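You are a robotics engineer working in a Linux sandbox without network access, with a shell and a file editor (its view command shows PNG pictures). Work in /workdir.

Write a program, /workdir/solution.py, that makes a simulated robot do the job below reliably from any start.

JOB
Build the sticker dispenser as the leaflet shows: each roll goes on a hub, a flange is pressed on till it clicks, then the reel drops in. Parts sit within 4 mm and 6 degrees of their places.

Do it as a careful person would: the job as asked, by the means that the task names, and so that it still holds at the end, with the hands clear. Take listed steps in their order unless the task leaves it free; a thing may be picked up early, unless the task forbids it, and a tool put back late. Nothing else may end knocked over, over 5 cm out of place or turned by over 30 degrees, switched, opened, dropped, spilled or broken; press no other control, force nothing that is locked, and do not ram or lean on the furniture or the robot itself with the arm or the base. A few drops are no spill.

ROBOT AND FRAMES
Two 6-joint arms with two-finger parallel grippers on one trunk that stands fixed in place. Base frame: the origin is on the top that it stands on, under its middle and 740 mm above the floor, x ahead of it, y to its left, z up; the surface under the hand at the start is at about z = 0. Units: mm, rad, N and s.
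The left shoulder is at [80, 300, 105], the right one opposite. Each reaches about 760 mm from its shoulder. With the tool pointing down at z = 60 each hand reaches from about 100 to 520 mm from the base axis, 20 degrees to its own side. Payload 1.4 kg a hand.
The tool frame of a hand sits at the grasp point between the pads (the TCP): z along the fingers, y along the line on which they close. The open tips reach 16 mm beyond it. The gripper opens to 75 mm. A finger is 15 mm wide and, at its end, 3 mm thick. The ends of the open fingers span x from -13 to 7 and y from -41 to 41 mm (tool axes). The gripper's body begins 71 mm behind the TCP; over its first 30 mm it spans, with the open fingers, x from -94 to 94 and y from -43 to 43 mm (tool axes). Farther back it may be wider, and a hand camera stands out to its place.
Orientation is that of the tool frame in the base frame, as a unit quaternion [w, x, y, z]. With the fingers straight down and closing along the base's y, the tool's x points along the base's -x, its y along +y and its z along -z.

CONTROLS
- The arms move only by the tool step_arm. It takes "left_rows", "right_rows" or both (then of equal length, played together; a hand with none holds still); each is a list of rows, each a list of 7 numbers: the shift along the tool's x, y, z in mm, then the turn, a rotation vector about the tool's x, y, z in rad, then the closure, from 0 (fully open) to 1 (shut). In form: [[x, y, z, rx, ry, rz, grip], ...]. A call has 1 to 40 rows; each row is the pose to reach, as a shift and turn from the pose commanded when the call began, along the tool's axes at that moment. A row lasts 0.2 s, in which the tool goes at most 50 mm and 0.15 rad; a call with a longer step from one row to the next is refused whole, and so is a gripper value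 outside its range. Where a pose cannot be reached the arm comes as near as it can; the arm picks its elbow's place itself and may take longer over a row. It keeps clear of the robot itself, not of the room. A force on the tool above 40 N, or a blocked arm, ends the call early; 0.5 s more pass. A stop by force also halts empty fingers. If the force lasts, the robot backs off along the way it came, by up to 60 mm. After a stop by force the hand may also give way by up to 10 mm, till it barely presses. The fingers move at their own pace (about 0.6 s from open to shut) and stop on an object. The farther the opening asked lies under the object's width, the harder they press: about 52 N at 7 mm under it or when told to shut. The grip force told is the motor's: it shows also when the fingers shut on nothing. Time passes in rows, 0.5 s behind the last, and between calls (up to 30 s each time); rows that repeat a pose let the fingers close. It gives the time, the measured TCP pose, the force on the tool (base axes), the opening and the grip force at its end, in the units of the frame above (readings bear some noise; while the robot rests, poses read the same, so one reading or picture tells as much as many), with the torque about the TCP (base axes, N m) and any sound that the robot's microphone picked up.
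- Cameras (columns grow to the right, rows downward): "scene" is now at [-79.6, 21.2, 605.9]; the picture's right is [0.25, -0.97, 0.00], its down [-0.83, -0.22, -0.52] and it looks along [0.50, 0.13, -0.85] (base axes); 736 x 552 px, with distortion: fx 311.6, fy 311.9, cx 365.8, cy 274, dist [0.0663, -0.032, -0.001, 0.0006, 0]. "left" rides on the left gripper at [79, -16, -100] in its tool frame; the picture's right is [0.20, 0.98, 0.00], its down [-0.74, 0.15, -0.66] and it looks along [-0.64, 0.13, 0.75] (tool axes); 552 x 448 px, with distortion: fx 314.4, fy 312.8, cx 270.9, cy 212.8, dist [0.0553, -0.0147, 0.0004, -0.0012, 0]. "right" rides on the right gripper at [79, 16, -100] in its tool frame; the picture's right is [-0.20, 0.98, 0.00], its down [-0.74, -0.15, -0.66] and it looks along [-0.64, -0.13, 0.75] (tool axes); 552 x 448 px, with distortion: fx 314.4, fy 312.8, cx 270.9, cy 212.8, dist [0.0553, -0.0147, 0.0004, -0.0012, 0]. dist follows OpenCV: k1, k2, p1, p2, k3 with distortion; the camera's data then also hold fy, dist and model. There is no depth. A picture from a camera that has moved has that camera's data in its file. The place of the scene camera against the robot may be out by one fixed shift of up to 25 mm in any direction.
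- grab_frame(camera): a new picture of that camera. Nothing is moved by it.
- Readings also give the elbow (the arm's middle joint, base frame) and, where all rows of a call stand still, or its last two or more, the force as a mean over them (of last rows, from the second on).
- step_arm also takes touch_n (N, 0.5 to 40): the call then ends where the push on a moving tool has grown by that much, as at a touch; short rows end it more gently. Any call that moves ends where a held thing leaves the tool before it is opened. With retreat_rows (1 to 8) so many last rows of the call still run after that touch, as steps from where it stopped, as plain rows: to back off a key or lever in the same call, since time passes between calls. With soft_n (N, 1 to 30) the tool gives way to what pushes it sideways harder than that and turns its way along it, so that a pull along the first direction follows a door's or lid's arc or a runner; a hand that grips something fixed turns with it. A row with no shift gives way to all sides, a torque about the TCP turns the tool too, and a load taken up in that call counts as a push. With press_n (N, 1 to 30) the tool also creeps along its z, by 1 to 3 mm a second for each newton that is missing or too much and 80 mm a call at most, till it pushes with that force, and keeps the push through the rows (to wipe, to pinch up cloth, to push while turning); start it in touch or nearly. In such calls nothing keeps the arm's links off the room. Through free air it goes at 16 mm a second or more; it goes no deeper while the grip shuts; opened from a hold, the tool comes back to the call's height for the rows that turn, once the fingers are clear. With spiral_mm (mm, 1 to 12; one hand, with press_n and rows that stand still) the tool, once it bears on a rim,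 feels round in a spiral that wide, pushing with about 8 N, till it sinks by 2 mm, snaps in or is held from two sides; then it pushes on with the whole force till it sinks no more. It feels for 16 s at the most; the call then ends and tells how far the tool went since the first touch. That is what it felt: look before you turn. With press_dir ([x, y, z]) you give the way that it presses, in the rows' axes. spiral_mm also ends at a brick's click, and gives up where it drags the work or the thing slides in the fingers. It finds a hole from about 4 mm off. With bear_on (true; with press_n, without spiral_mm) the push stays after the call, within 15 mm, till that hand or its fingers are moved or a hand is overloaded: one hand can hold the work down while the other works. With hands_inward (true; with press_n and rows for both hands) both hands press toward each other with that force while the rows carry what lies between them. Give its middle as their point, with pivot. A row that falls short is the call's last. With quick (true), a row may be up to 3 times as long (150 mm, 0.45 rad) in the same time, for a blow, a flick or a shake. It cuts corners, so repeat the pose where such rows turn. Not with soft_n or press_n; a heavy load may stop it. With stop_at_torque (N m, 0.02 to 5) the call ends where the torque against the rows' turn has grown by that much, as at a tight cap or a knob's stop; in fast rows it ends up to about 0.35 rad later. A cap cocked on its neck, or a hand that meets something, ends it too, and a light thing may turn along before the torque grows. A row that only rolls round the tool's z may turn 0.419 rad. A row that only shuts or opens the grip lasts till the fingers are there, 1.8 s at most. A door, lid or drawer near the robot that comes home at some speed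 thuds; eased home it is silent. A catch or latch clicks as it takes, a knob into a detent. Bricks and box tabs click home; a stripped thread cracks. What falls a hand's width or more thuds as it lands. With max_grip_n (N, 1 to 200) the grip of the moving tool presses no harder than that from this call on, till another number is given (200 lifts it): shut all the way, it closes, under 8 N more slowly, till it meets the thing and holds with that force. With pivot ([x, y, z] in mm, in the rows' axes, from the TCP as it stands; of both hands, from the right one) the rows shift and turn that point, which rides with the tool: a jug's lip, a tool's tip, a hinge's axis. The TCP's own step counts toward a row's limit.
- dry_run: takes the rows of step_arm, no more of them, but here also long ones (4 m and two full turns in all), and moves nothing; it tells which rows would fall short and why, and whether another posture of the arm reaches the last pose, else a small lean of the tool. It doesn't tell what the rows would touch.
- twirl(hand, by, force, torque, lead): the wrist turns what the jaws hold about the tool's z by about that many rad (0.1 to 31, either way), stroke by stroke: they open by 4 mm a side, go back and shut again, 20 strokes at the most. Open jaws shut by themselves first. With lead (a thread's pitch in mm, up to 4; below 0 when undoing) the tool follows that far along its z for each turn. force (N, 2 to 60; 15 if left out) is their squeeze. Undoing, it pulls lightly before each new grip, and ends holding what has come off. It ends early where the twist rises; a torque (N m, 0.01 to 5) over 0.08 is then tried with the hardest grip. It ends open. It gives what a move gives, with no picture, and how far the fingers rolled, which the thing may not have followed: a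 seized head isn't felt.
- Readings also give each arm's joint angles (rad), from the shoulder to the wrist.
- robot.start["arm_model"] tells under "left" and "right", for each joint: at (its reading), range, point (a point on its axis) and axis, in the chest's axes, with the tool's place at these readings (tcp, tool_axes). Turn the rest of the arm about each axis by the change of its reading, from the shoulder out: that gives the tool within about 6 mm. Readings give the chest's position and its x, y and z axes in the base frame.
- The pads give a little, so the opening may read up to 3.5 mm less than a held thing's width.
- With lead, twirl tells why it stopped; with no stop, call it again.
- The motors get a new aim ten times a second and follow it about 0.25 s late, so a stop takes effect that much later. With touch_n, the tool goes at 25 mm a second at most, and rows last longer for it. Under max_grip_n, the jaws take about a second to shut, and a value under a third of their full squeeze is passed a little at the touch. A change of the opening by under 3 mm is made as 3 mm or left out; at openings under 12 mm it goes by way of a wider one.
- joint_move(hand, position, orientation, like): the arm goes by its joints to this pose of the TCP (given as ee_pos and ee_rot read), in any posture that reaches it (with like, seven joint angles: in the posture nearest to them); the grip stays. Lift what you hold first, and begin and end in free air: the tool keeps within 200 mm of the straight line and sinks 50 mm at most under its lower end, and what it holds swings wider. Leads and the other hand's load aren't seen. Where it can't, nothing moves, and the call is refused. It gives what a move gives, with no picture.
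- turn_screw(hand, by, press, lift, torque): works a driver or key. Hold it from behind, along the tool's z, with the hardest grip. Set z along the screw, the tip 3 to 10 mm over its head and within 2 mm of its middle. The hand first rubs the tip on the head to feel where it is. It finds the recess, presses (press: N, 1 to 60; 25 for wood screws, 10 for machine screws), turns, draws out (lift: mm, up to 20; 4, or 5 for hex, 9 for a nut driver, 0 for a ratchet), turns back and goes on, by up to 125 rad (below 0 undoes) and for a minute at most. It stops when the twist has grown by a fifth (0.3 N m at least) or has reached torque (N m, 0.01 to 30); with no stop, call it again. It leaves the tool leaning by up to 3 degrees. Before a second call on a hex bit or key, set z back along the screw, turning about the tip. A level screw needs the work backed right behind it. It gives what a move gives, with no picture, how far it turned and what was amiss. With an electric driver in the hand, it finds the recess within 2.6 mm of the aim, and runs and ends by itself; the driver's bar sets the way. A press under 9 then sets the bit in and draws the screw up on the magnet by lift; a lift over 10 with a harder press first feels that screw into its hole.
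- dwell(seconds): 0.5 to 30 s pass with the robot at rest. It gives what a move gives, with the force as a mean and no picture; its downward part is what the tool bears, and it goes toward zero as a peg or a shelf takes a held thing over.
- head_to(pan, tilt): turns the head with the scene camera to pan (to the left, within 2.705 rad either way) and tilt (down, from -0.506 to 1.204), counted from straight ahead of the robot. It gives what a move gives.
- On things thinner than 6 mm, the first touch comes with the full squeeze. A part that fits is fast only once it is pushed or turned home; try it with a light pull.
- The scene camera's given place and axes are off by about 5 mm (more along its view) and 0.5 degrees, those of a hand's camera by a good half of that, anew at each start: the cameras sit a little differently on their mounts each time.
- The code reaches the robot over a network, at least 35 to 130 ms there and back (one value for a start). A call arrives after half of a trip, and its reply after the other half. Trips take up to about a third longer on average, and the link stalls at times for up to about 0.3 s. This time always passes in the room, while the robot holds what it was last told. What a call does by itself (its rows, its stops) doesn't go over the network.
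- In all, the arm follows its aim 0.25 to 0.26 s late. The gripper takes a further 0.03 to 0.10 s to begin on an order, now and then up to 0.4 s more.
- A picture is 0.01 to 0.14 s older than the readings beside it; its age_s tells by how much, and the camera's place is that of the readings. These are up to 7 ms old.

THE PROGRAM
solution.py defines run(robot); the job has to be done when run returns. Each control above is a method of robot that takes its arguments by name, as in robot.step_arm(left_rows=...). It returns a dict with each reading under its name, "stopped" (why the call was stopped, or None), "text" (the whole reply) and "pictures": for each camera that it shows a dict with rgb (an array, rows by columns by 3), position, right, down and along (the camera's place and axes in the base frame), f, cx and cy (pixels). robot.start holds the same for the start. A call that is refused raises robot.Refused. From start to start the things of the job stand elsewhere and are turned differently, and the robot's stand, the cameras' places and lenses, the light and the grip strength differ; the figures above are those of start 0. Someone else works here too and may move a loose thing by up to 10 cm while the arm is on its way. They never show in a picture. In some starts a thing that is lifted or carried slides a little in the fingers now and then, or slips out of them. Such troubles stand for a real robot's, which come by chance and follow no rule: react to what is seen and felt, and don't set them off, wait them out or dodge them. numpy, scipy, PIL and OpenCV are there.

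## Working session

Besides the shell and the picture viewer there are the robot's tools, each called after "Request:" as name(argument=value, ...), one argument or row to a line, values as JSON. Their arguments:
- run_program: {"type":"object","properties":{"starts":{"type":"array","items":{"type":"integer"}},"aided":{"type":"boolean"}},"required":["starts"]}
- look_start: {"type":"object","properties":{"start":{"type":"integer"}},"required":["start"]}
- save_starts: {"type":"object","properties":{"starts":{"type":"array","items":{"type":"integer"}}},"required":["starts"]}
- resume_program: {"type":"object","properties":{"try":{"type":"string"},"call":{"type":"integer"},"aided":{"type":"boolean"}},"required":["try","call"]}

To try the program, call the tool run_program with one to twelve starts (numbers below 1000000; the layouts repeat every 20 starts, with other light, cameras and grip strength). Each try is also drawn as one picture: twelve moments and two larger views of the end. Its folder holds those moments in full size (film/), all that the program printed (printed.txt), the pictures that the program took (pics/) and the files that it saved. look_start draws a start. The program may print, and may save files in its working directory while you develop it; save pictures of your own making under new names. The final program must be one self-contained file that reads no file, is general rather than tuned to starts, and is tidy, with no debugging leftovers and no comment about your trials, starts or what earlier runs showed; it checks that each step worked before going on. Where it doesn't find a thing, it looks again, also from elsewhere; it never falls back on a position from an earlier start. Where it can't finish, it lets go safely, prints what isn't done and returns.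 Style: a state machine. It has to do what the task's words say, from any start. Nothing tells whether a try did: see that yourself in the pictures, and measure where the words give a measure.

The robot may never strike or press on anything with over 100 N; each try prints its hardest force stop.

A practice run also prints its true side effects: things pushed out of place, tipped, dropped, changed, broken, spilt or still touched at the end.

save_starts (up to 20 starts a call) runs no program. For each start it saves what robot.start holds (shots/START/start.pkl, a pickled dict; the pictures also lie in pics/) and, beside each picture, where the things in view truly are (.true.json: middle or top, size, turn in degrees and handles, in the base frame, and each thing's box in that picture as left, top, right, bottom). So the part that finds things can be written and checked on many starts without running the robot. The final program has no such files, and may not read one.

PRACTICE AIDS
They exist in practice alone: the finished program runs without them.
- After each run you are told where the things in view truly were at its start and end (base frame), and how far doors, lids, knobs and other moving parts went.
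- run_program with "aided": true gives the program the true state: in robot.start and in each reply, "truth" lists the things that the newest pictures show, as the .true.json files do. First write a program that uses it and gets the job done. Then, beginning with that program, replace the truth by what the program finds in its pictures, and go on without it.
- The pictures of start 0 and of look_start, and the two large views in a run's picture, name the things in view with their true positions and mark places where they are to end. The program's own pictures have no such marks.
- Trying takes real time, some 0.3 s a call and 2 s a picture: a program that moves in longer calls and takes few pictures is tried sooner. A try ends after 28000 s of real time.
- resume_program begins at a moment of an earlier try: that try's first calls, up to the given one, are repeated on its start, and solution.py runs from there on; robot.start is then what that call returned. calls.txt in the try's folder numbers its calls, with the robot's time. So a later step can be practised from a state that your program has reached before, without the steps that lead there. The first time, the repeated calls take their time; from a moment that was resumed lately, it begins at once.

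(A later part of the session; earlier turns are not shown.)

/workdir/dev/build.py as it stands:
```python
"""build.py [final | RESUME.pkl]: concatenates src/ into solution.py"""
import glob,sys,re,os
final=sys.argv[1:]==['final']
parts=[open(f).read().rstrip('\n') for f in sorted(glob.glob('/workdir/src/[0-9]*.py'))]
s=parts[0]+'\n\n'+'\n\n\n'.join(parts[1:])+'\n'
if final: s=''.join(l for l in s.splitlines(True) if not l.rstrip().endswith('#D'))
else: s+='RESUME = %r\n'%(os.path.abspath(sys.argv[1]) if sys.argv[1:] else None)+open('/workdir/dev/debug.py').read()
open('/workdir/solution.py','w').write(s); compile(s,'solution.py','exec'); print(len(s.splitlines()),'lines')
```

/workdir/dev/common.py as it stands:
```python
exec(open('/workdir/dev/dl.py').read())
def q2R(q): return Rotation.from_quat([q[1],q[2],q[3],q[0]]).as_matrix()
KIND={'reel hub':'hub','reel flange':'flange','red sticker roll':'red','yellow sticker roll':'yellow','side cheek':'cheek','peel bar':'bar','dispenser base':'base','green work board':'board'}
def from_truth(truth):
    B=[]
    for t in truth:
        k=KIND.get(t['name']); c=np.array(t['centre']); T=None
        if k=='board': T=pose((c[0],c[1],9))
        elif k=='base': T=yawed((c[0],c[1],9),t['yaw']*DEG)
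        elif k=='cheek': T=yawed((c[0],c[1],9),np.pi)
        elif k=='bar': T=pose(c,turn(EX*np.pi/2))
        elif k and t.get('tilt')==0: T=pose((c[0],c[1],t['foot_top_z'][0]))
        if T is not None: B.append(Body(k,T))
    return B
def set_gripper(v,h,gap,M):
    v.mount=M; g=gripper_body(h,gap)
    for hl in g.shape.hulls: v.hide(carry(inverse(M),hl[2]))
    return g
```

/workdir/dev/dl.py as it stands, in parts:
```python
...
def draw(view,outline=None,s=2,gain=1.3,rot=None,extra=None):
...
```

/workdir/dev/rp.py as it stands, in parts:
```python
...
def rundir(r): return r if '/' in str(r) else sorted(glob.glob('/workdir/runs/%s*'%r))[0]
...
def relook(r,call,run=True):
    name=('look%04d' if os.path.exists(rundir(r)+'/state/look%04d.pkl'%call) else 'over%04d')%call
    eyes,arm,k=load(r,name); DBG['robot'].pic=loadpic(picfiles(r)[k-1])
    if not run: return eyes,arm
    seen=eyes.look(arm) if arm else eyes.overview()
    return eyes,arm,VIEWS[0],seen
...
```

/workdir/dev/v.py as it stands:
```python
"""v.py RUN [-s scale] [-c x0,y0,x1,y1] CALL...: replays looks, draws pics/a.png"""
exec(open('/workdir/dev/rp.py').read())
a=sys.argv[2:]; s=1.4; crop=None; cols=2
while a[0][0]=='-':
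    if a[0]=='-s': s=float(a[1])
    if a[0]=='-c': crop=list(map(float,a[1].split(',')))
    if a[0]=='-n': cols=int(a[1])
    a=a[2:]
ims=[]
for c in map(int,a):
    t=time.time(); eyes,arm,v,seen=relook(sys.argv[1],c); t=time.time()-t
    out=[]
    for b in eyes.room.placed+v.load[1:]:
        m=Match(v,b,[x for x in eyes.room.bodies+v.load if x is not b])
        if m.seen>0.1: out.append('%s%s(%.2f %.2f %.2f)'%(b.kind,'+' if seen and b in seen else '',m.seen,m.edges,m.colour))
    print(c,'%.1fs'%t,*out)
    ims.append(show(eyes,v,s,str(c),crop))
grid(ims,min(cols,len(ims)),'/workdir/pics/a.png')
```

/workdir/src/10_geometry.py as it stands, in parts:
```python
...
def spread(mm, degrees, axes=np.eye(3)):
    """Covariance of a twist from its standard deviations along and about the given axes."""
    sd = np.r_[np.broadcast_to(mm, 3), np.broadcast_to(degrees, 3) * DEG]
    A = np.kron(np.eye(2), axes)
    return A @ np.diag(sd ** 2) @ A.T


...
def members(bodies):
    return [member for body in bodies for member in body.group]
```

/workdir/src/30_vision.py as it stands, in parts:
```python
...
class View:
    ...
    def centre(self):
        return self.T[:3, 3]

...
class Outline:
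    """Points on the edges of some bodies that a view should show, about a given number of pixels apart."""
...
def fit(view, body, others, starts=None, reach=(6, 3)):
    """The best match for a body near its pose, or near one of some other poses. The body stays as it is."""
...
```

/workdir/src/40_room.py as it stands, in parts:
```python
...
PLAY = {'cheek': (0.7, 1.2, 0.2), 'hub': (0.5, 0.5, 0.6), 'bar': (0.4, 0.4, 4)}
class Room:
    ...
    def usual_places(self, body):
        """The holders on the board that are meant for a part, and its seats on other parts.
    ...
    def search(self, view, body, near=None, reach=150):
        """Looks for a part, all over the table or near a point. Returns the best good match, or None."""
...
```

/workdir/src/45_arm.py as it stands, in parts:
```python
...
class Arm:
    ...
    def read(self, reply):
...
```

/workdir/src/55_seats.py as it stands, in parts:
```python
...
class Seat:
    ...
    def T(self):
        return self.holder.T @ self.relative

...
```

View /workdir/pics/a.png

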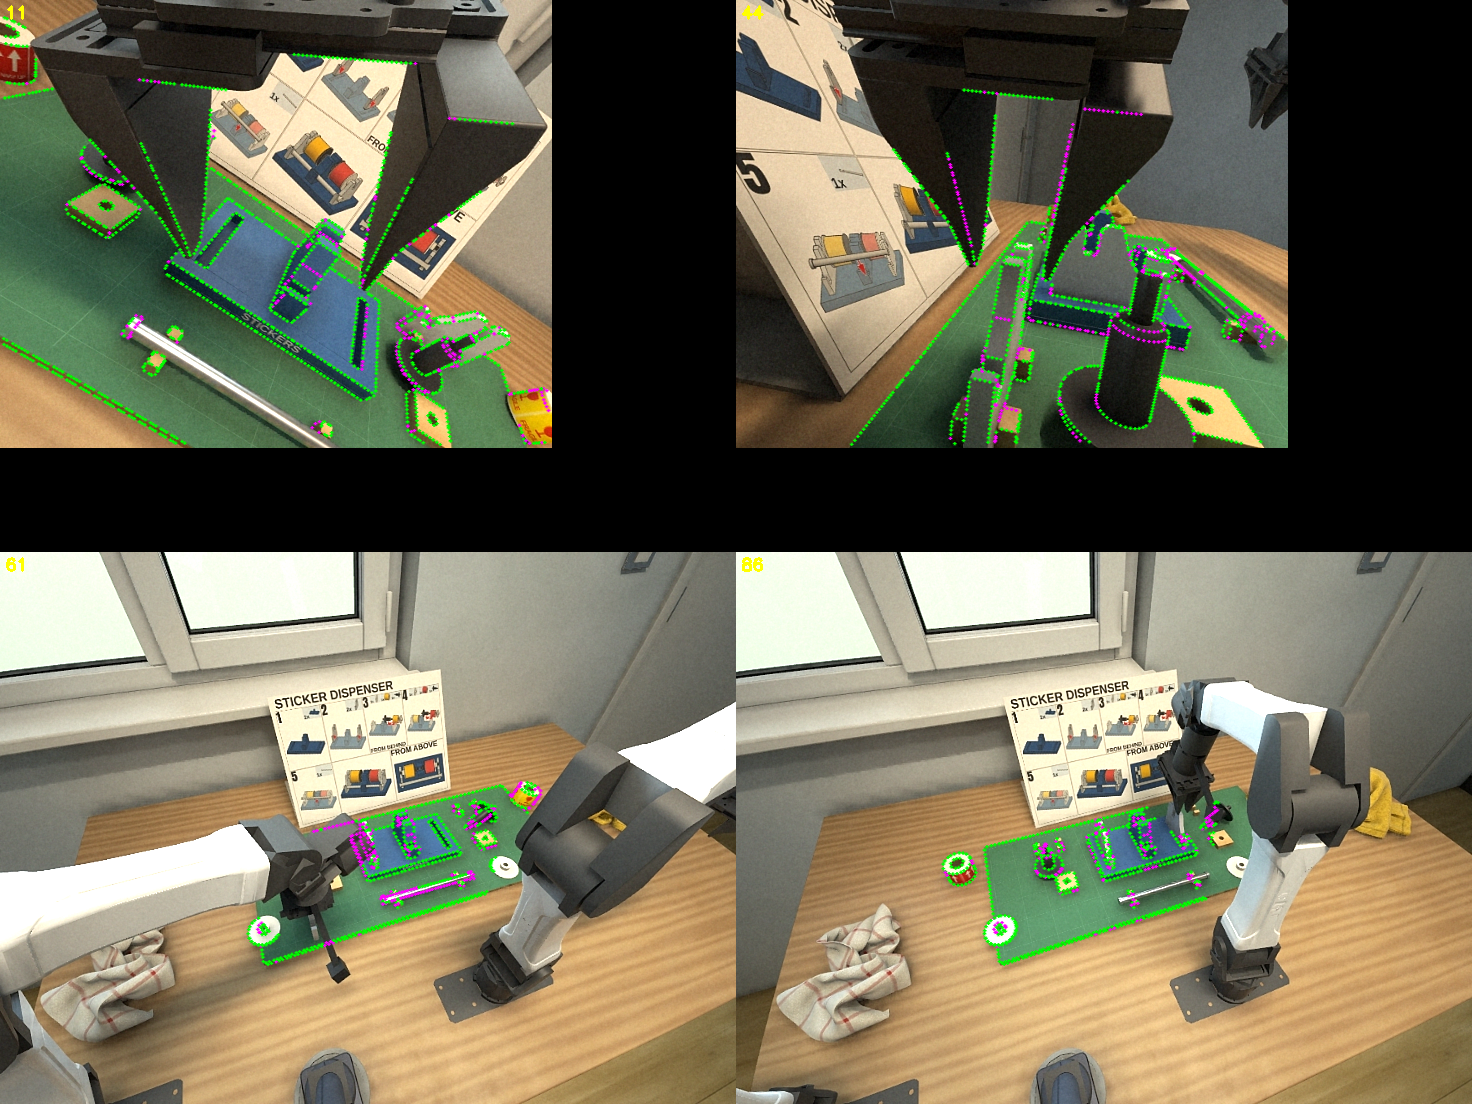

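```bash
cd /workdir; sed -n 1,149p src/30_vision.py; cat src/20_parts.py
```

```text
# ---------------------------------------------------------------- pictures

# Per colour: log R/G, log B/G and log brightness against the board's green; means, then spreads.
TINTS = np.array([[0, 0, 0, .07, .06, .45], [.59, -.07, .35, .08, .09, .45], [.05, .56, 0, .16, .1, .6],
                  [.36, .24, -.6, .07, .07, .38], [.38, .21, .5, .07, .06, .38],
                  [.65, -1.4, -.3, .2, .5, .4], [1.4, .03, -.3, .33, .12, .5]], np.float32)


class View:
    """One picture with its camera. T is the camera's pose in the room, mount its pose on the tool."""

    def __init__(self, picture):
        self.rgb = np.asarray(picture['rgb'])
        self.image = cv2.GaussianBlur(self.rgb.astype(np.float32), (0, 0), 0.7)
        self.size = np.array(self.rgb.shape[1::-1])
        self.focal = np.array([picture['f'], picture.get('fy', picture['f'])], float)
        self.middle = np.array([picture['cx'], picture['cy']], float)
        self.lens = np.array(picture.get('dist', np.zeros(5)), float)
        axes = Rotation.from_matrix(np.c_[picture['right'], picture['down'], picture['along']]).as_matrix()
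        self.T, self.cov, self.mount = pose(picture['position'], axes), None, np.eye(4)
        self.hidden, self.load = np.zeros(self.rgb.shape[:2], np.uint8), []

    @property
    def centre(self):
        return self.T[:3, 3]

    def move(self, T):
        self.T = T

    def pixels(self, points):
        """Pixels of points in the camera's frame."""
        x = points[..., :2] / np.maximum(points[..., 2:], 1.0)
        r2 = np.minimum((x * x).sum(-1, keepdims=True), 2.2)
        k1, k2, p1, p2, k3 = self.lens
        x = x * (1 + r2 * (k1 + r2 * (k2 + r2 * k3))) + r2 * [p2, p1] + 2 * x * (x @ [p2, p1])[..., None]
        return x * self.focal + self.middle

    def project(self, points):
        return self.pixels(carry(inverse(self.T), points))

    def rays(self, pixels):
        """Unit rays through pixels, in the camera's frame."""
        pixels = np.asarray(pixels, float)
        d = np.ones(pixels.shape[:-1] + (3,))
        d[..., :2] = (pixels - self.middle) / self.focal
        for _ in range(5):
            d[..., :2] += (pixels - self.pixels(d)) / self.focal
        return unit(d)

    def on_level(self, pixels, z):
        """Where the rays through pixels meet the height z."""
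        d = self.rays(pixels) @ self.T[:3, :3].T
        return self.centre + d * ((z - self.centre[2]) / np.minimum(d[..., 2:], -1e-3))

    def relative(self, body):
        """A body's pose in the camera's frame."""
        return inverse(self.mount if body.held else self.T) @ body.T

    def inside(self, pixels, border=3):
        return ((pixels > border) & (pixels < self.size - 1 - border)).all(-1)

    def shows(self, pixels):
        """Which pixels are in the picture and not covered by the robot."""
        x, y = np.moveaxis(np.clip(pixels, 0, self.size - 1).round().astype(int), -1, 0)
        return self.inside(pixels) & (self.hidden[y, x] == 0)

    def sample(self, image, pixels):
        shape = pixels.shape[:-1]
        flat = pixels.reshape(shape[0], -1, 2).astype(np.float32)
        values = cv2.remap(image, flat, None, cv2.INTER_LINEAR, borderMode=cv2.BORDER_REPLICATE)
        return values.reshape(shape + image.shape[2:])

    def hide(self, corners, margin=3):
        """Takes what lies behind these points (camera frame) out of account."""
        corners = corners[corners[:, 2] > 15]
        if len(corners) > 2:
            outline = cv2.convexHull(np.clip(self.pixels(corners), -3000, 3000).round().astype(np.int32))
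            cv2.fillConvexPoly(self.hidden, outline, 1)
            cv2.polylines(self.hidden, [outline], True, 1, 2 * margin + 1)

    @cached_property
    def edge_maps(self):
        """How much each pixel looks like an edge, for eight directions."""
        gx, gy = cv2.Sobel(self.image, -1, 1, 0) / 4, cv2.Sobel(self.image, -1, 0, 1) / 4
        gx, gy = gx - 0.45 * gx.mean(2, keepdims=True), gy - 0.45 * gy.mean(2, keepdims=True)
        xx, xy, yy = (cv2.GaussianBlur((a * b).sum(2), (0, 0), 0.8) for a, b in ((gx, gx), (gx, gy), (gy, gy)))
        scale = (xx + yy) + (4 + 0.06 * cv2.blur(self.image.mean(2), (5, 5))) ** 2
        maps = []
        for a in np.arange(8) * np.pi / 4:
            m = np.maximum(((xx - yy) * np.float32(np.cos(a)) + 2 * xy * np.float32(np.sin(a))) / scale, 0) ** 2
            m = cv2.GaussianBlur(m, (0, 0), 1.0)
            maps.append(m - 0.7 * cv2.blur(m, (15, 15)))
        return np.array(maps)

    @cached_property
    def colour_maps(self):
        """For each colour how well each pixel goes with it, from 0 to 1."""
        red, green, blue = np.log(np.moveaxis(self.image, 2, 0) + 8)
        tint = np.array([red - green, blue - green, (red + green + blue) / 3])
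        board = np.array([-0.38, -0.29, 4.4], np.float32)
        greens = (abs(tint[0] - board[0]) < 0.15) & (abs(tint[1] - board[1]) < 0.13)
        if greens.sum() > 1500:
            board = np.median(tint[:, greens], axis=1)
        tint -= board[:, None, None]
        odds = np.array([(1 + (((tint - t[:3, None, None]) / t[3:, None, None]) ** 2).sum(0) / 8) ** -5.5
                         / np.prod(t[3:]) for t in TINTS])
        maps = odds / (odds.sum(0) + 0.05)
        grey = maps[BLACK] + maps[WHITE]
        maps[BLACK], maps[WHITE] = grey * np.clip(0.7 - 1.5 * tint[2], 0.25, 1), grey * np.clip(0.9 + 1.5 * tint[2], 0.1, 1)
        maps[YELLOW] += 0.5 * maps[RED] * (cv2.blur(maps[YELLOW], (21, 21)) > 0.1)
        maps[RED] *= cv2.blur(maps[YELLOW], (21, 21)) < 0.1
        return np.concatenate([maps, [grey, np.full_like(grey, 0.4)]])

    def colour_fit(self, pixels, colours):
        x, y = np.clip(pixels, 0, self.size - 1).round().astype(int).T
        return self.colour_maps[colours, y, x]

    def cast(self, rays, bodies, shrink=0.0):
        """Distance, colour and number of the first body on each ray."""
        far, colour, which = np.full(len(rays), np.inf), np.full(len(rays), ANY), np.full(len(rays), -1)
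        for k, body in enumerate(bodies):
            T = inverse(self.relative(body))
            t, shade = body.shape.cast(T[:3, 3], rays @ T[:3, :3].T, shrink)
            better = t < far
            far[better], colour[better], which[better] = t[better], shade[better], k
        return far, colour, which

    def mesh(self, body, cells):
        """A square of pixels over a body, so many cells wide and a few more, and their spacing."""
        corners = self.pixels(carry(self.relative(body), list(product(*zip(body.shape.lo, body.shape.hi)))))
        corners = np.clip(corners, -300, self.size + 300)
        step = max(np.ptp(corners, axis=0).max(), 10) / cells
        line = np.arange(-cells / 2 - 3, cells / 2 + 4) * step
        return (corners.min(0) + corners.max(0)) / 2 + np.stack(np.meshgrid(line, line), 2), step


class Outline:
    """Points on the edges of some bodies that a view should show, about a given number of pixels apart."""

    def __init__(self, view, bodies, others=(), spacing=4.0):
        self.view, self.bodies, self.spacing = view, members(bodies), spacing
        parts = []
        for k, body in enumerate(self.bodies):
            T = view.relative(body)
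            points, tangents = body.edges(inverse(T)[:3, 3])
            X = carry(T, points)
            at = view.pixels(X)
            pace = np.linalg.norm(view.pixels(X + tangents @ T[:3, :3].T * body.shape.step) - at, axis=1)
            keep = np.diff(np.floor(np.cumsum(np.minimum(pace / spacing, 1)) + 1e-6), prepend=0) > 0
# ---------------------------------------------------------------- the parts

BOARD_TOP, BOARD_HALF = 9.0, np.array([140.0, 340.0])
BLOCKS, BLOCK_TOP = [(-20, -185), (-20, 185)], 12.0
STANDS = [(85, -200), (85, 200)]
BAR_REST = (-100.5, 0, 14)
PROFILE = [(-45, 0), (-45, 46), (-39.5, 46), (-36.6, 41), (-36.6, 27.5), (-23.4, 27.5), (-23.4, 41), (-13.2, 55),
           (-4, 79), (8.5, 79), (12.4, 71), (12.4, 53.6), (23.6, 53.6), (23.6, 71), (27.5, 79), (39, 79),
           (45, 73), (45, 0)]
SLOT, SLOT_FLOOR, PLATE = 87.0, 6.0, 20.0
ROLL_SEAT, FLANGE_SEAT, HUB_LENGTH = 22.0, 66.0, 88.0


def board_shape():
    shape = Shape().box((-140, 140), (-340, 340), (-BOARD_TOP, -0.5), GREEN)
    for (x, y), (u, v) in zip(BLOCKS, STANDS):
        shape.box((x - 20, x + 20), (y - 20, y + 20), (0, BLOCK_TOP), WOOD).ring(5.5, BLOCK_TOP, x, y)
        for a, b in product((-1, 1), (-25, 25)):
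            shape.box((u + a * 5.8, u + a * 14.6), (v + b - 6, v + b + 6), (0, 13.2), WOOD)
    for a, y in product((-1, 1), (-70, 70)):
        shape.box((-100.1 + a * 7.2, -100.1 + a * 15.8), (y - 4.9, y + 4.9), (0, 13.8), WOOD)
        shape.box((-100.1, -100.1 + a * 7.2), (y - 4.9, y + 4.9), (0, 8), WOOD, False)
    return shape.done()


def base_shape():
    """Along x from slot to slot, with the reels' notches towards +y."""
    shape = Shape().plate([(y, z + SLOT_FLOOR if z else PLATE) for y, z in PROFILE], 11.9, BLUE)
    shape.lines += Shape().box((-110, 110), (-60, 60), (2, PLATE), BLUE).lines
    for s in (-1, 1):
        rim = [(s * (SLOT + a * 6.55), b * 45.5, PLATE) for a, b in ((-1, -1), (1, -1), (1, 1), (-1, 1))]
        shape.lines += zip(rim, rim[1:] + rim[:1])
        shape.box((s * (SLOT + 6.5), s * 110), (-60, 60), (0, PLATE), BLUE, False)
        shape.box((-110, 110), (s * 45.5, s * 60), (0, PLATE), BLUE, False)
    shape.box((6.5 - SLOT, SLOT - 6.5), (-60, 60), (0, PLATE), BLUE, False)
    return shape.box((-110, 110), (-60, 60), (0, SLOT_FLOOR), BLUE, False).done()


def hub_shape():
    shape = Shape().drum(4.8, 0, 10, BLACK).drum(9.9, 10, 19, BLACK).drum(28.9, 19, ROLL_SEAT, BLACK)
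    shape.drum(11.85, ROLL_SEAT, 63, BLACK).drum(9.5, 63, FLANGE_SEAT, BLACK, rims=False).ring(9.5, FLANGE_SEAT)
    shape.drum(4.85, FLANGE_SEAT, HUB_LENGTH - 1.6, BLACK, rims=False)
    return shape.drum(3.3, HUB_LENGTH - 3, HUB_LENGTH, BLACK, rims=False).ring(3.3, HUB_LENGTH).done()


def leaflet_shape():
    """A sheet that leans back from its foot, which runs along y."""
    corners = [(x + t, y, z) for x, z in ((0, 4), (150, 261)) for y in (-210, 210) for t in (0, 3)]
    shape = Shape().hull(corners, WHITE)
    rim = [corners[k] for k in (0, 2, 6, 4)]
    shape.lines += zip(rim, rim[1:] + rim[:1])
    return shape.done(4.0)


def roll_shape(colour):
    return Shape().drum(27.2, 0, 42, colour, WHITE).ring(12.7, 0).ring(12.7, 42).done()


SHAPES = {
    'board': board_shape(), 'base': base_shape(), 'cheek': Shape().plate(PROFILE, 4.85, WHITE).done(),
    'hub': hub_shape(), 'yellow': roll_shape(YELLOW), 'red': roll_shape(RED),
    'flange': Shape().drum(29.1, 0, 3, WHITE).drum(10, 3, 12, WHITE).ring(5.15, 0).ring(5.15, 12).done(),
    'bar': Shape().drum(5.5, -95, 95, STEEL, rims=False).drum(8, -100, -95, STEEL).drum(8, 95, 100, STEEL).done(),
    'leaflet': leaflet_shape(),
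}
```

```bash
cd /workdir; cat src/10_geometry.py | sed -n 75,256p
```

```text
# ---------------------------------------------------------------- solids

GREEN, WOOD, BLUE, BLACK, WHITE, YELLOW, RED, STEEL, ANY = range(9)


class Shape:
    """A union of convex hulls and of drums about z, with the sharp edges that a camera sees."""

    def __init__(self):
        self.hulls, self.drums, self.lines, self.rings = [], [], [], []

    def hull(self, corners, colour, outline=False):
        corners = np.asarray(corners, float)
        hull = ConvexHull(corners)
        planes = np.unique(hull.equations.round(5), axis=0)
        self.hulls.append((planes, colour, corners))
        if outline:
            on = np.abs(corners @ planes[:, :3].T + planes[:, 3]) < 0.01
            for i, j in combinations(range(len(corners)), 2):
                normals = planes[on[i] & on[j], :3]
                if len(normals) > 1 and (normals @ normals.T).min() < 0.95:
                    self.lines.append((corners[i], corners[j]))
        return self

    def box(self, xs, ys, zs, colour, outline=True):
        return self.hull(list(product(xs, ys, zs)), colour, outline)

    def plate(self, profile, half, colour):
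        """A wall across x whose top follows a profile of (y, z); it stands on the profile's ends."""
        floor = profile[0][1]
        for (y0, z0), (y1, z1) in zip(profile, profile[1:]):
            if y1 - y0 > 0.01:
                side = [(y0, floor), (y0, z0), (y1, z1), (y1, floor)]
                self.hull([(x, y, z) for x in (-half, half) for y, z in side], colour)
        for a, b in zip(profile, profile[1:] + profile[:1]):
            self.lines += [((x, *a), (x, *b)) for x in (-half, half)] + [((-half, *a), (half, *a))]
        return self

    def drum(self, radius, z0, z1, colour, ends=None, rims=True):
        self.drums.append((radius, z0, z1, colour, colour if ends is None else ends))
        if rims:
            self.ring(radius, z0).ring(radius, z1)
        return self

    def ring(self, radius, z, x=0.0, y=0.0):
        self.rings.append((x, y, z, radius))
        return self

    def done(self, step=2.0):
        points, tangents = [], []
        for a, b in np.array(self.lines, float):
            length = np.linalg.norm(b - a)
            count = max(1, int((length - 1.5) / step))
            points.append(a + np.outer((np.arange(count) + 1) / (count + 1), b - a))
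            tangents.append(np.tile((b - a) / length, (count, 1)))
        for x, y, z, r in self.rings:
            a = np.linspace(0, 2 * np.pi, max(16, int(2 * np.pi * r / step)), endpoint=False)
            points.append(np.c_[x + r * np.cos(a), y + r * np.sin(a), z + 0 * a])
            tangents.append(np.c_[-np.sin(a), np.cos(a), 0 * a])
        self.points, self.tangents = np.vstack(points or [[EX]]), np.vstack(tangents or [[EY]])
        self.step = step
        faces = max([len(h[0]) for h in self.hulls], default=0)
        self.planes = np.array([np.pad(h[0], ((0, faces - len(h[0])), (0, 0)), 'edge') for h in self.hulls])
        self.colours = np.array([h[1] for h in self.hulls], int)
        corners = [h[2] for h in self.hulls] + [[(-d[0], -d[0], d[1]), (d[0], d[0], d[2])] for d in self.drums]
        self.lo, self.hi = np.vstack(corners).min(0), np.vstack(corners).max(0)
        self.middle, self.radius = (self.lo + self.hi) / 2, np.linalg.norm(self.hi - self.lo) / 2
        return self

    def edges(self, eye, longest=np.inf):
        """Points and tangents on the sharp edges and on the drums' outlines as seen from eye."""
        points, tangents = [self.points], [self.tangents]
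        away, bearing = np.hypot(*eye[:2]), np.arctan2(eye[1], eye[0])
        for r, z0, z1, *_ in self.drums:
            if away > r + 1 and 4 < z1 - z0 < longest:
                z = np.arange(z0 + 1.5, z1 - 1.4, self.step * 0.75)
                for a in bearing + np.array([-1, 1]) * np.arccos(r / away):
                    points.append(np.c_[r * np.cos(a) + 0 * z, r * np.sin(a) + 0 * z, z])
                    tangents.append(np.tile(EZ, (len(z), 1)))
        return np.vstack(points), np.vstack(tangents)

    def cast(self, eye, rays, shrink=0.0):
        """How far each unit ray from eye goes till it meets the shape, and the colour met."""
        far, colour = np.full(len(rays), np.inf), np.full(len(rays), ANY)
        to = self.middle - eye
        near = np.flatnonzero(to @ to - (rays @ to) ** 2 < self.radius ** 2)
        rays = rays[near]

        def take(t, shade):
            better = t < far[near]
            far[near[better]], colour[near[better]] = t[better], shade[better]

        if len(near) and self.hulls:
            slope = np.tensordot(rays, self.planes[..., :3], (1, 2)) + 1e-12
            t = -(self.planes[..., :3] @ eye + self.planes[..., 3] + shrink) / slope
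            enter, leave = np.where(slope < 0, t, -np.inf).max(2), np.where(slope > 0, t, np.inf).min(2)
            enter[(enter > leave) | (enter < 0)] = np.inf
            take(enter.min(1), self.colours[enter.argmin(1)])
        a, b = (rays[:, :2] ** 2).sum(1) + 1e-12, rays[:, :2] @ eye[:2]
        for r, z0, z1, side, ends in self.drums if len(near) else ():
            square = b * b - a * (eye[:2] @ eye[:2] - (r - shrink) ** 2)
            root = np.sqrt(np.maximum(square, 0))
            caps = np.sort((np.array([[z0 + shrink], [z1 - shrink]]) - eye[2]) / (rays[:, 2] + 1e-12), axis=0)
            enter, leave = np.maximum((-b - root) / a, caps[0]), np.minimum((-b + root) / a, caps[1])
            hit = (square > 0) & (enter < leave) & (enter > 0)
            take(np.where(hit, enter, np.inf), np.where(enter == caps[0], ends, side))
        return far, colour

    def distance(self, points):
        """A lower bound of each point's distance from the shape, negative inside."""
        d = np.full(len(points), np.inf)
        if self.hulls:
            d = (np.tensordot(points, self.planes[..., :3], (1, 2)) + self.planes[..., 3]).max(2).min(1)
        out = np.hypot(points[:, 0], points[:, 1])
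        for r, z0, z1, *_ in self.drums:
            a, b = out - r, np.maximum(z0 - points[:, 2], points[:, 2] - z1)
            d = np.minimum(d, np.where((a > 0) & (b > 0), np.hypot(a, b), np.maximum(a, b)))
        return d

    def lowest(self, up):
        """The least height of the shape along a unit direction."""
        level = np.hypot(up[0], up[1])
        return min([(h[2] @ up).min() for h in self.hulls]
                   + [min(z0 * up[2], z1 * up[2]) - r * level for r, z0, z1, *_ in self.drums])


class Body:
    """A shape at a pose in the room, or in the tool frame of the hand that holds it.

    cov is the covariance of its pose. A level body stands flat, a snug one sits in a holder, and
    an inspected one has been seen from near by. Its riders are seated on it and move with it.
    """

    def __init__(self, kind, T, cov=None, shape=None):
        self.kind, self.shape, self.T, self.cov = kind, shape or SHAPES[kind], T, cov
        self.held = self.level = self.snug = self.inspected = False
        self.riders = []

    @property
    def centre(self):
        return carry(self.T, self.shape.middle)

    @property
    def axis(self):
        return self.T[:3, 2]

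    @property
    def group(self):
        return [self] + [body for rider in self.riders for body in rider.group]

    def move(self, T):
        change, self.T = T @ inverse(self.T), T
        for body in self.group[1:]:
            body.T = change @ body.T

    def edges(self, eye):
        """The bar's shaft mirrors what is around it, so in a holder it is known by its collars alone."""
        return self.shape.edges(eye, 100 if self.snug else np.inf)

    def leeway(self, mm, degrees):
        """The covariance of a small move; a part that stands level stays so."""
        if self.held:
            return spread((mm, 0.1 * mm, mm), (0.15 * degrees, degrees, 0.15 * degrees))
        return spread((mm, mm, 0.05 * mm), (0.05 * degrees, 0.05 * degrees, degrees)) if self.level else spread(mm, degrees)

    def twin(self, T=None):
        """A copy, riders and all, for trying out another pose."""
        twin = Body(self.kind, self.T, self.cov, self.shape)
        twin.held, twin.level, twin.snug = self.held, self.level, self.snug
        twin.riders = [rider.twin() for rider in self.riders]
        if T is not None:
            twin.move(T)
        return twin

    def lowest(self):
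        return min(body.T[2, 3] + body.shape.lowest(body.T[2, :3]) for body in self.group)


def members(bodies):
    return [member for body in bodies for member in body.group]
```

```bash
cd /workdir; python3 dev/build.py >/dev/null; grep -n "NEW bar\|LOST bar" runs/026_start33/notes.txt runs/031*/notes.txt | cut -c1-160; cat > dev/b1.py <<'E'
"""bar in holder / free search stats over the overviews of runs"""
import sys
exec(open('/workdir/dev/rp.py').read())
for r in sys.argv[1:]:
    calls=sorted(int(f[-8:-4]) for f in glob.glob(rundir(r)+'/state/over*.pkl'))[1:8]
    out=[]
    for c in calls:
        eyes,arm,view,seen=relook(r,c)
        room=eyes.room
        bar=next(b for b in members(room.placed)+room.missing if b.kind=='bar')
        others=[o for o in room.bodies if o is not bar]
        twin=bar.twin(room.usual_places(bar)[0]); twin.level=twin.snug=True; twin.cov=spread(PLAY['bar'],0.3,twin.T[:3,:3])
        m=fit(view,twin,others,reach=(3,))
        out.append('%.2f/%.2f/%.2f/%.2f'%(m.seen,m.edges,m.colour,m.spill))
    print(r[-8:],*out)
E
python3 dev/b1.py runs/026_start33 runs/026_start27 runs/026_start36 runs/026_start20 runs/026_start22 runs/026_start29 runs/026_start31
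```

```text
runs/026_start33/notes.txt:9:[11 30s]   look 3 l [ 0.8  1.  -2.2] [ 0.2 -0.   0.1] bhh NEW bar
runs/026_start33/notes.txt:72:[61 113s]   overview 23 LOST bar
runs/026_start33/notes.txt:171:[134 243s]   look 53 r [ 0.1 -0.3 -0.9] [-0.1 -0.2  0. ] f NEW bar
_start33 1.00/0.20/0.93/0.01 1.00/0.18/0.93/0.01 1.00/0.18/0.93/0.01 1.00/0.19/0.92/0.00 1.00/0.16/0.93/0.01 0.67/0.19/0.95/0.01 1.00/0.14/0.93/0.01
_start27 1.00/0.20/0.96/0.00 1.00/0.16/0.96/0.00 1.00/0.22/0.96/0.00 1.00/0.18/0.97/0.00 1.00/0.18/0.97/0.00 1.00/0.18/0.96/0.00 1.00/0.19/0.97/0.00
_start36 1.00/0.21/0.91/0.00 1.00/0.13/0.92/0.00 1.00/0.18/0.95/0.01 1.00/0.21/0.94/0.01 1.00/0.21/0.94/0.01 1.00/0.22/0.94/0.01 1.00/0.20/0.94/0.01
_start20 1.00/0.20/0.96/0.00 1.00/0.22/0.97/0.00 1.00/0.22/0.97/0.00 1.00/0.21/0.97/0.00 1.00/0.21/0.97/0.00 1.00/0.21/0.97/0.00 1.00/0.22/0.97/0.00
_start22 1.00/0.14/0.93/0.00 1.00/0.14/0.95/0.01 1.00/0.17/0.96/0.01 1.00/0.16/0.96/0.01 1.00/0.16/0.95/0.00 1.00/0.15/0.95/0.00 1.00/0.14/0.95/0.00
_start29 1.00/0.16/0.94/0.00 1.00/0.18/0.94/0.00 1.00/0.17/0.94/0.00 1.00/0.15/0.93/0.00 1.00/0.17/0.93/0.00 1.00/0.19/0.94/0.00 1.00/0.16/0.94/0.00
_start31 1.00/0.13/0.96/0.01 1.00/0.18/0.96/0.00 1.00/0.11/0.95/0.00 1.00/0.14/0.83/0.01 1.00/0.14/0.83/0.01 1.00/0.13/0.82/0.00 1.00/0.14/0.83/0.01
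```

```bash
cd /workdir; cat > dev/b2.py <<'E'
"""free bar search in given pictures"""
import sys
exec(open('/workdir/dev/rp.py').read())
ims=[]
for rc in sys.argv[1:]:
    r,c=rc.split(':'); c=int(c)
    eyes,arm,view,seen=relook(r,c)
    room=eyes.room
    bar=next(b for b in members(room.placed+view.load)+room.missing if b.kind=='bar')
    if bar.held: print(rc,'held'); continue
    m=room.search(view,bar)
    print(rc,'none' if not m else '%s seen %.2f edges %.2f colour %.2f spill %.2f score %.2f'%(m.body.centre.round(),m.seen,m.edges,m.colour,m.spill,m.score))
    if m: ims.append(cv2.resize(draw(view,Outline(view,[m.body]),s=1,extra=None),(552,448)))
while len(ims)%3: ims.append(ims[0]*0)
cv2.imwrite('pics/a.png',np.vstack([np.hstack(ims[k:k+3]) for k in range(0,len(ims),3)]))
E
grep -n "look\|overview" runs/026_start36/notes.txt | tail -12 | cut -c1-130; python3 dev/b2.py 026_start33:134 031:383 031:404 026_start33:11 026_start33:61
```

```text
375:[328 587s]   overview 116
378:[330 593s]   look 117 r [-1.2 -0.   0.3] [-0.  -0.1 -0.2] bB bar*[ 0.8 -7.5  5.6]
380:[331 593s]   overview 118
385:[333 602s]   look 119 r [-0.4  0.1  0.1] [ 0.2 -0.1 -0.1] bB bar[-2.   2.3 -4.2]
387:[334 602s]   overview 120
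392:[339 617s]   overview 121
394:[340 617s]   overview 122
397:[342 626s]   look 123 l [ 0.5  0.6 -0.5] [ 0.1 -0.2  0.1] bB bar*[ 4.2 -1.1  0.8]
399:[343 626s]   overview 124
404:[346 639s]   overview 125
406:[347 639s]   overview 126
409:[349 648s]   look 127 l [ 0.1  0.1 -1.5] [ 0.3 -0.1  0. ] bB bar*[0.7 3.1 2.9]
026_start33:134 [546. 423.   8.] seen 0.77 edges 0.42 colour 0.90 spill 0.14 score 0.37
031:383 none
031:404 none
026_start33:11 [ 255. -275.   23.] seen 0.81 edges 0.80 colour 0.90 spill 0.00 score 1.56
026_start33:61 none
```

View /workdir/pics/a.png

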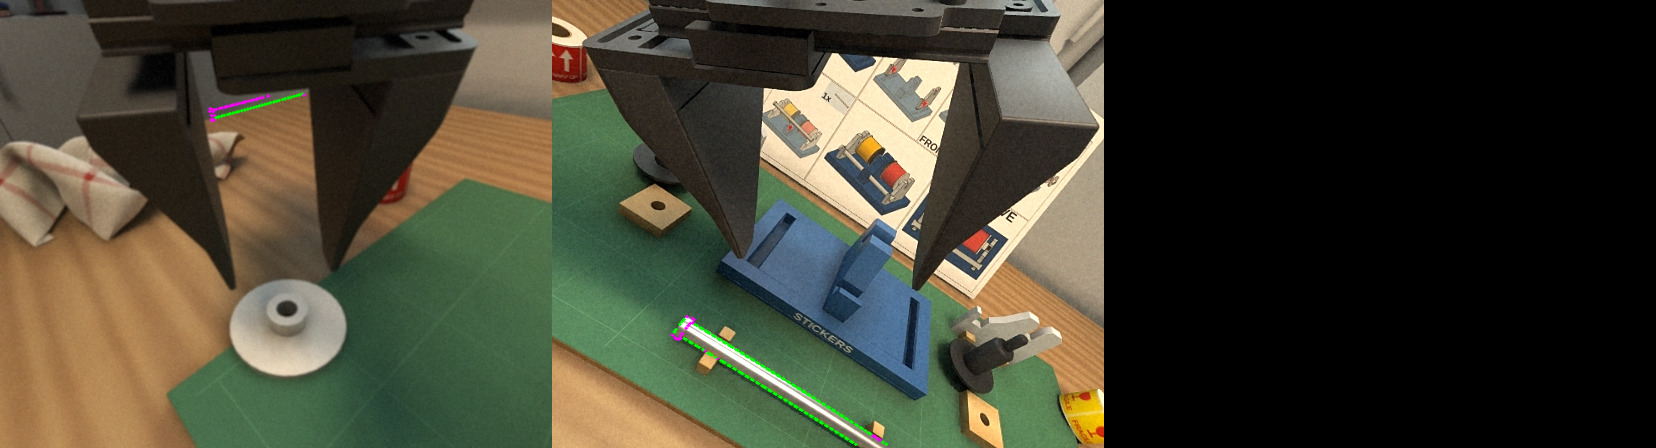

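```bash
cd /workdir; cat src/70_hands.py
```

```text
# ---------------------------------------------------------------- taking and leaving parts

GENTLE, FIRM = 25, 200
PADS = 7 * EZ
# Where a part is aimed, in turn: mm along and across the camera's line of sight from its seat's middle.
AIMS = [(-0.4, 0), (-1.7, 0), (0.9, 0), (-0.4, 1.3), (-0.4, -1.3), (-3, 0), (2.2, 0), (-0.4, 0)]


class Hands:
    """The moves by which an arm takes a part and leaves it elsewhere."""

    def __init__(self, room, eyes, arms):
        self.room, self.eyes, self.arms = room, eyes, arms
        self.in_vain = defaultdict(list)

    def obstacles(self, *without):
        return [body for body in members(self.room.bodies) if body not in members(without)]

    def source(self, part, T=None):
        """The station at which a part is taken; it is lifted till it is free of what is around it."""
        twin, others = part.twin(T), self.obstacles(part)
        points = surface([twin])
        free = (rise for rise in (24, 32, 44, 60, 76) if distance(others, points + EZ * rise, 10).min() > 7)
        return Station(self.room, part, twin.T, next(free, 32), others, taking=True)

    def target(self, part, seat):
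        """The station at which a part is left on a seat."""
        T, rise = shifted(seat.T, EZ * seat.fall), seat.depth + 12 - seat.fall
        way = np.vstack([surface([part.twin(T)]) + EZ * up for up in np.linspace(0, rise, 4)])
        blocked = distance(self.obstacles(part, seat.holder, self.room.board), way, 3).min() < 1
        return Station(self.room, part, T, rise, self.obstacles(part), taking=False, blocked=blocked)

    def moved(self, arm, stopped):
        """Raises Trouble if the last move lost the load or was stopped."""
        if arm.load and arm.gap < arm.width - 4:
            raise Trouble('the %s has slipped in the fingers' % arm.load.kind)
        if stopped:
            raise Trouble('the %s arm was stopped: %s' % (arm.name, stopped))

    def travel(self, arm, q):
        """Moves an arm through free air, with the other one out of the way."""
        for other in self.arms:
            if other is not arm and q is not PARKED:
                self.park(other)
        corners = route(self.room, arm, arm.q, q, self.obstacles() + self.room.posts)
        if corners is None:
            raise Trouble('there is no free way for the %s arm' % arm.name)
        note('travel', arm.name, len(corners))  #D
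        self.moved(arm, corners and arm.drive(corners, 28 if arm.load else 40))
        if not arm.anchored:
            arm.anchor()
        if np.linalg.norm(arm.miss(arm.pose_at(q), PADS)[:3]) > 30:
            raise Trouble('the %s arm is held back' % arm.name)

    def park(self, arm):
        if abs(arm.q - PARKED).max() > 0.1:
            self.travel(arm, PARKED)

    def get_clear(self, arm):
        """Opens an empty hand that is among the parts and draws it back."""
        if arm.T[2, 3] < 130:
            arm.set_gap(min(max(arm.gap + 9, (1 - arm.closure) * OPEN), OPEN), max_grip_n=FIRM)
            arm.glide(arm.T @ pose((0, 0, -25)), 6)

    def back_off(self, arm):
        """Raises a laden hand that is among the parts, and looks how the load sits in it."""
        arm.width = arm.gap
        if arm.load.twin(arm.T @ arm.load.T).lowest() < 110:
            arm.glide(shifted(arm.T, EZ * 25), 5)
        self.eyes.look(arm)

    def look_at(self, marks, arms, own=(), used=()):
        """Looks at some points from above with the hand that sees them best. Returns the camera's place."""
        views = [(*viewpoint(self.room, arm, np.atleast_2d(marks), own, used), arm) for arm in arms]
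        q, _, arm = min(views, key=lambda entry: entry[1])
        if q is not None:
            arm.closure = arm.closure if arm.load else 0.0
            self.travel(arm, q)
            self.eyes.look(arm)
        return (arm.T @ arm.mount)[:3, 3]

    def inspect(self, part, arms):
        """Looks at a part, from elsewhere than the times when that did not settle where it is.

        A part that no look bears out counts as missing.
        """
        marks = carry(part.T, part.shape.points[::len(part.shape.points) // 25])
        self.in_vain[part].append(self.look_at(marks, arms, [part], self.in_vain[part]))
        if part.inspected or len(self.in_vain[part]) > 3:
            del self.in_vain[part]
            if not part.inspected and part in self.room.placed:
                self.room.lose(part)

    # -------- taking

    def approach(self, leg, part):
        """Brings the open fingers round a part. Returns False if it is not as the leg was planned for."""
        arm, planned = leg.arm, part.T
        relative = inverse(planned) @ leg.take.T
        arm.closure = 1 - leg.take.opening / OPEN
        self.travel(arm, arm.joints(leg.take.hover))
        for back in (Stance.BACK, 22, 22):
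            seen = part in self.eyes.look(arm)
            change = twist_to(planned, part.T, part.centre)
            if not seen or np.linalg.norm(change[:3]) > 5 or np.linalg.norm(change[3:]) > 8 * DEG:
                part.inspected = seen
                return False
            goal = part.T @ relative
            miss = arm.miss(goal @ pose((0, 0, -back)), EZ * TIP)
            note('take miss', back, miss[:3], miss[3:] / DEG)  #D
            if np.linalg.norm(miss[:3] @ goal[:3, :2]) < 2.5:
                break
            self.moved(arm, arm.glide(goal @ pose((0, 0, -22))))
        self.moved(arm, arm.glide(goal @ pose((0, 0, -5)), 7) or arm.glide(goal, 2))
        arm.settle(goal, PADS, within=1.3, tries=3)
        note('at grasp', arm.miss(goal, PADS)[:3])  #D
        arm.grasp = leg.grasp.as_held(inverse(relative))
        return True

    def grip(self, arm, part):
        """Shuts the fingers and hands the part over from the room's model to the arm."""
        arm.set_gap(0, max_grip_n=GENTLE if arm.grasp.width == 54 else FIRM)
        note('gap', arm.gap, arm.grasp.width, arm.reply[arm.name + '_grip_force'])  #D
        if not -5 < arm.gap - arm.grasp.width < 3:
            part.inspected = False
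            raise Trouble('the %s was not gripped' % part.kind)
        slide = twist_to(arm.grasp.T, inverse(arm.T) @ part.T, PADS) * [1, 0, 1, 0, 1, 0]
        part.move(nudged(arm.grasp.T, slide, PADS))
        for body in part.group:
            body.held, body.level, body.snug, body.cov = True, False, False, spread(0.6, 0.7)
        part.cov = spread((1.2, 0.4, 1.2), (0.8, 3, 0.8))
        self.room.placed.remove(part)
        arm.load, arm.width, arm.heard = part, arm.gap, set()

    def lift(self, arm, rise):
        self.moved(arm, arm.glide(shifted(arm.T, EZ * rise), 6))
        return self.eyes.look(arm)

    # -------- leaving

    def goal(self, arm, seat, up):
        """The tool's pose at which the load is so far above its seat."""
        T = seat.nearest(arm.load, arm.T @ arm.load.T)
        return shifted(T, seat.holder.axis * up) @ inverse(arm.load.T)

    def height(self, arm, seat):
        """How far the load's tip is above its seat."""
        return -arm.miss(self.goal(arm, seat, 0), carry(arm.load.T, seat.tip))[:3] @ seat.holder.axis

    def stance(self, arm, seat):
        """The stance in which the load, as it is held now, is left on a seat."""
        return self.target(arm.load, seat).stance(arm, arm.grasp.as_held(arm.load.T))

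    def bring(self, arm, seat, stance):
        """Carries the load to above its seat. Returns False if things there are not as planned for."""
        over = arm.joints(shifted(stance.T, EZ * (seat.depth + 12 - seat.fall)))
        higher = over - SHOULDER * 0.08
        self.travel(arm, higher if abs(arm.q - over).max() > 0.15 else over)
        self.eyes.look(arm)
        if not self.room.is_sure_of(seat.holder):
            return False
        T = seat.nearest(arm.load, stance.T @ arm.load.T)
        change = twist_to(stance.T, shifted(T, EZ * seat.fall) @ inverse(arm.load.T), stance.T[:3, 3])
        note('bring', change[:3], change[3:] / DEG)  #D
        if np.linalg.norm(change[:3]) > 6 or np.linalg.norm(change[3:]) > 8 * DEG:
            return False
        self.moved(arm, arm.glide(shifted(T, EZ * (seat.depth + 7)) @ inverse(arm.load.T), 10))
        self.eyes.look(arm)
        return True

    def align(self, arm, seat, aside):
        """Holds the load just above the mouth of its seat, correcting by pictures till it is in line."""
        for _ in range(4):
            tip, goal = carry(arm.load.T, seat.tip), shifted(self.goal(arm, seat, seat.depth + 3), aside)
            arm.settle(goal, tip, within=seat.play + 0.6, tries=3)
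            before = arm.miss(goal, tip)  #D
            self.moved(arm, None)
            self.eyes.look(arm)
            if not self.room.is_sure_of(seat.holder):
                raise Trouble('the %s is no longer where it was' % seat.holder.kind)
            miss = arm.miss(shifted(self.goal(arm, seat, seat.depth + 3), aside), tip)
            note('align', before[:3], '->', miss[:3], miss[3:] / DEG)  #D
            if np.linalg.norm(miss * [1, 1, 0.3, 20, 20, 20]) < seat.play + 0.8:
                break

    def insert(self, arm, seat):
        """Lowers the load into its seat. Returns whether it went in.

        Where it catches on the mouth, it is lifted and aimed anew: against the drift of the last
        descent or, if that ended where it was meant to, at the next spot around the seat's middle.
        """
        sight = unit((arm.T @ arm.mount)[:3, 2] * [1, 1, 0])
        spots = [along * sight + across * np.cross(EZ, sight) for along, across in AIMS]
        inside, drift = max(seat.depth - 6, seat.fall), np.zeros(3)
        for attempt in range(len(spots)):
            self.align(arm, seat, spots[0] - drift)
            self.moved(arm, arm.glide(shifted(self.goal(arm, seat, inside), spots[0] - drift), 1.5))
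            self.eyes.look(arm)
            off = -arm.miss(shifted(self.goal(arm, seat, 0), spots[0]), carry(arm.load.T, seat.tip))[:3] * [1, 1, 0]
            note('entered', attempt, self.height(arm, seat), 'of', seat.depth, arm.force, 'spot', spots[0], 'off', off)  #D
            if self.height(arm, seat) < inside + 3:
                break
            self.moved(arm, arm.glide(self.goal(arm, seat, seat.depth + 4), 5))
            drift = np.clip(drift + 0.5 * off, -2, 2)
            if np.linalg.norm(off) < 0.9:
                spots.pop(0)
        else:
            return False
        if inside > seat.fall:
            self.moved(arm, arm.glide(self.goal(arm, seat, seat.fall - 0.5), 4))
            note('seated', self.height(arm, seat), arm.force)  #D
        return True

    def move_over_free_place(self, arm):
        """Takes a load that may hang anyhow to above the nearest free place that is in reach."""
        arm.width, here = arm.gap, arm.T[:3, 3]
        for spot in sorted(free_spots(self.room, arm.load), key=lambda spot: np.linalg.norm(spot - here)):
            above, below = (arm.joints(pose((*spot[:2], z), arm.T[:3, :3])) for z in (max(here[2], 150), 70))
            if awkwardness(above) + awkwardness(below) < np.inf:
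                self.moved(arm, arm.glide(shifted(arm.T, EZ * max(150 - here[2], 0)), 6))
                return self.travel(arm, above)

    def press(self, arm, seat):
        """Pushes the load home, harder and harder, till it clicks or, in a seat with no catch, is down."""
        point = carry(arm.load.T, seat.tip)
        for force in (9, 16, 21, 25, 28, 31, 34, 37, 40) if seat.catch else (7, 13):
            goal = self.goal(arm, seat, self.height(arm, seat))
            arm.lean_against(goal, 0.5)
            stopped = arm.push(goal, point, -force * seat.holder.axis)
            miss = arm.miss(goal, point)  #D
            note('press', force, stopped, self.height(arm, seat), arm.force, miss[:3], miss[3:] / DEG)  #D
            if stopped or (arm.clicked if seat.catch else self.height(arm, seat) < 0.5):
                break
        arm.sag = np.zeros(6)
        arm.glide(self.goal(arm, seat, 0 if seat.catch else -1), 5)

    def let_go(self, arm):
        """Opens the fingers and draws them back. The load goes back into the room's model."""
        self.room.placed.append(arm.forget_load())
        arm.set_gap(min(arm.grasp.width + 9, OPEN), max_grip_n=FIRM)
        self.moved(arm, arm.glide(arm.T @ pose((0, 0, -Stance.BACK)), 7))
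```

```bash
cd /workdir; python3 dev/v.py 026_start36 -s 1 -n 3 330 333 342 349 | cut -c1-200; python3 dev/v.py 031 -s 1 -n 3 383 388 404 407 441 | cut -c1-200; grep -n "look.*bar\*" runs/02[3-6]*/notes.txt | grep -v start3[36] | cut -c1-140 | head -30
```

```text
330 1.2s base+(0.80 0.66 0.80) bar+(1.00 0.72 0.92)
333 0.5s base+(0.41 0.67 0.89) bar+(1.00 0.57 0.83)
342 0.9s base+(0.82 0.67 0.85) bar+(0.99 0.50 0.77)
349 1.0s base+(0.78 0.68 0.84) bar+(1.00 0.67 0.82)
383 0.5s bar+(1.00 0.32 0.69)
388 0.3s bar+(1.00 0.25 0.90)
404 0.3s bar+(1.00 0.31 0.64)
407 0.3s bar+(1.00 0.32 0.87)
441 0.4s bar+(1.00 0.30 0.89)
runs/026_start20/notes.txt:12:[14 38s]   look 4 r [ 0.5  2.  -0.8] [ 1.7  1.4 -1.3] bchB bar*[-6.1 -0.9  6.5]
runs/026_start22/notes.txt:403:[355 563s]   look 126 l [-0.3 -0.2 -0.6] [-0.1  0.   0. ] bB bar*[-1.9 -2.7  3.6]
runs/026_start22/notes.txt:432:[381 601s]   look 135 r [-0.   0.3  0.3] [-0.4 -0.   0. ] bB bar*[ 4.9  2.8 -3.2]
runs/026_start22/notes.txt:461:[406 642s]   look 144 l [2.  0.4 0.2] [-0.1 -0.2  0.2] bB bar*[-1.7 -0.5  2.5]
runs/026_start22/notes.txt:469:[409 648s]   look 146 l [-1.6 -0.7  0.8] [-0.4 -0.1 -0. ] bhhB hub*[0.5 0.7 0.2] bar*[1.5 1.7 3.3]
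runs/026_start22/notes.txt:502:[443 686s]   look 157 l [1.5 0.4 0.2] [-0.1 -0.1  0.2] bB bar*[0.  1.6 6. ]
runs/026_start23/notes.txt:50:[44 88s]   look 16 l [-0.2 -1.3 -0.4] [-0.8  0.2  0.1] bcBh bar*[-0.2 -1.2  0.1]
runs/026_start27/notes.txt:12:[14 39s]   look 4 r [11.7 -6.9 -0.6] [-0.6 -0.2  4.5] bcyhB bar*[-6.2 -0.4 -6. ]
runs/026_start27/notes.txt:347:[321 473s]   look 113 l [ 0.  -0.4 -0.5] [ 0.2 -0.  -0. ] bB bar*[-0.5  3.8  6.4]
runs/026_start27/notes.txt:361:[330 507s]   look 117 l [-0.4  0.2 -0.4] [0.1 0.2 0.1] bB bar*[ 6.2  3.7 -1.1]
runs/026_start28/notes.txt:12:[14 37s]   look 4 r [13.2  9.5  0.6] [-0.3 -1.7  5.7] bcByh bar*[-2.8  3.6 -7. ] yellow*[ 1.4 -0.5 -0.8] hub[ 
runs/026_start29/notes.txt:12:[14 38s]   look 4 r [-4.1 27.4  4.2] [ 1.4 -4.7  1.8] bchB bar*[-6.4 -0.6 -5.6]
runs/026_start29/notes.txt:324:[286 457s]   look 100 r [ 0.3 -1.9 -1. ] [-0.6  0.1 -0.1] bhB hub*[ 1.   0.6 -0.8] bar*[-0.7  0.3  0.4]
runs/026_start31/notes.txt:26:[26 59s]   look 10 l [ 0.4 -4.5  0.5] [-0.   0.4 -0.1] bchB bar*[-6.5 -5.5  5.8]
runs/026_start37/notes.txt:51:[42 85s]   look 16 r [ 2.4 -1.2  0.7] [ 0.4 -0.1 -0.1] bchB bar*[  6.4 -29.9  12.8]
runs/026_start37/notes.txt:170:[147 235s]   look 54 r [-1.1  0.5 -1.2] [-0.3 -0.   0.1] bhBh bar*[-6.8  6.5 -5.7] hub*[-0.  -0.7  0.2]
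```

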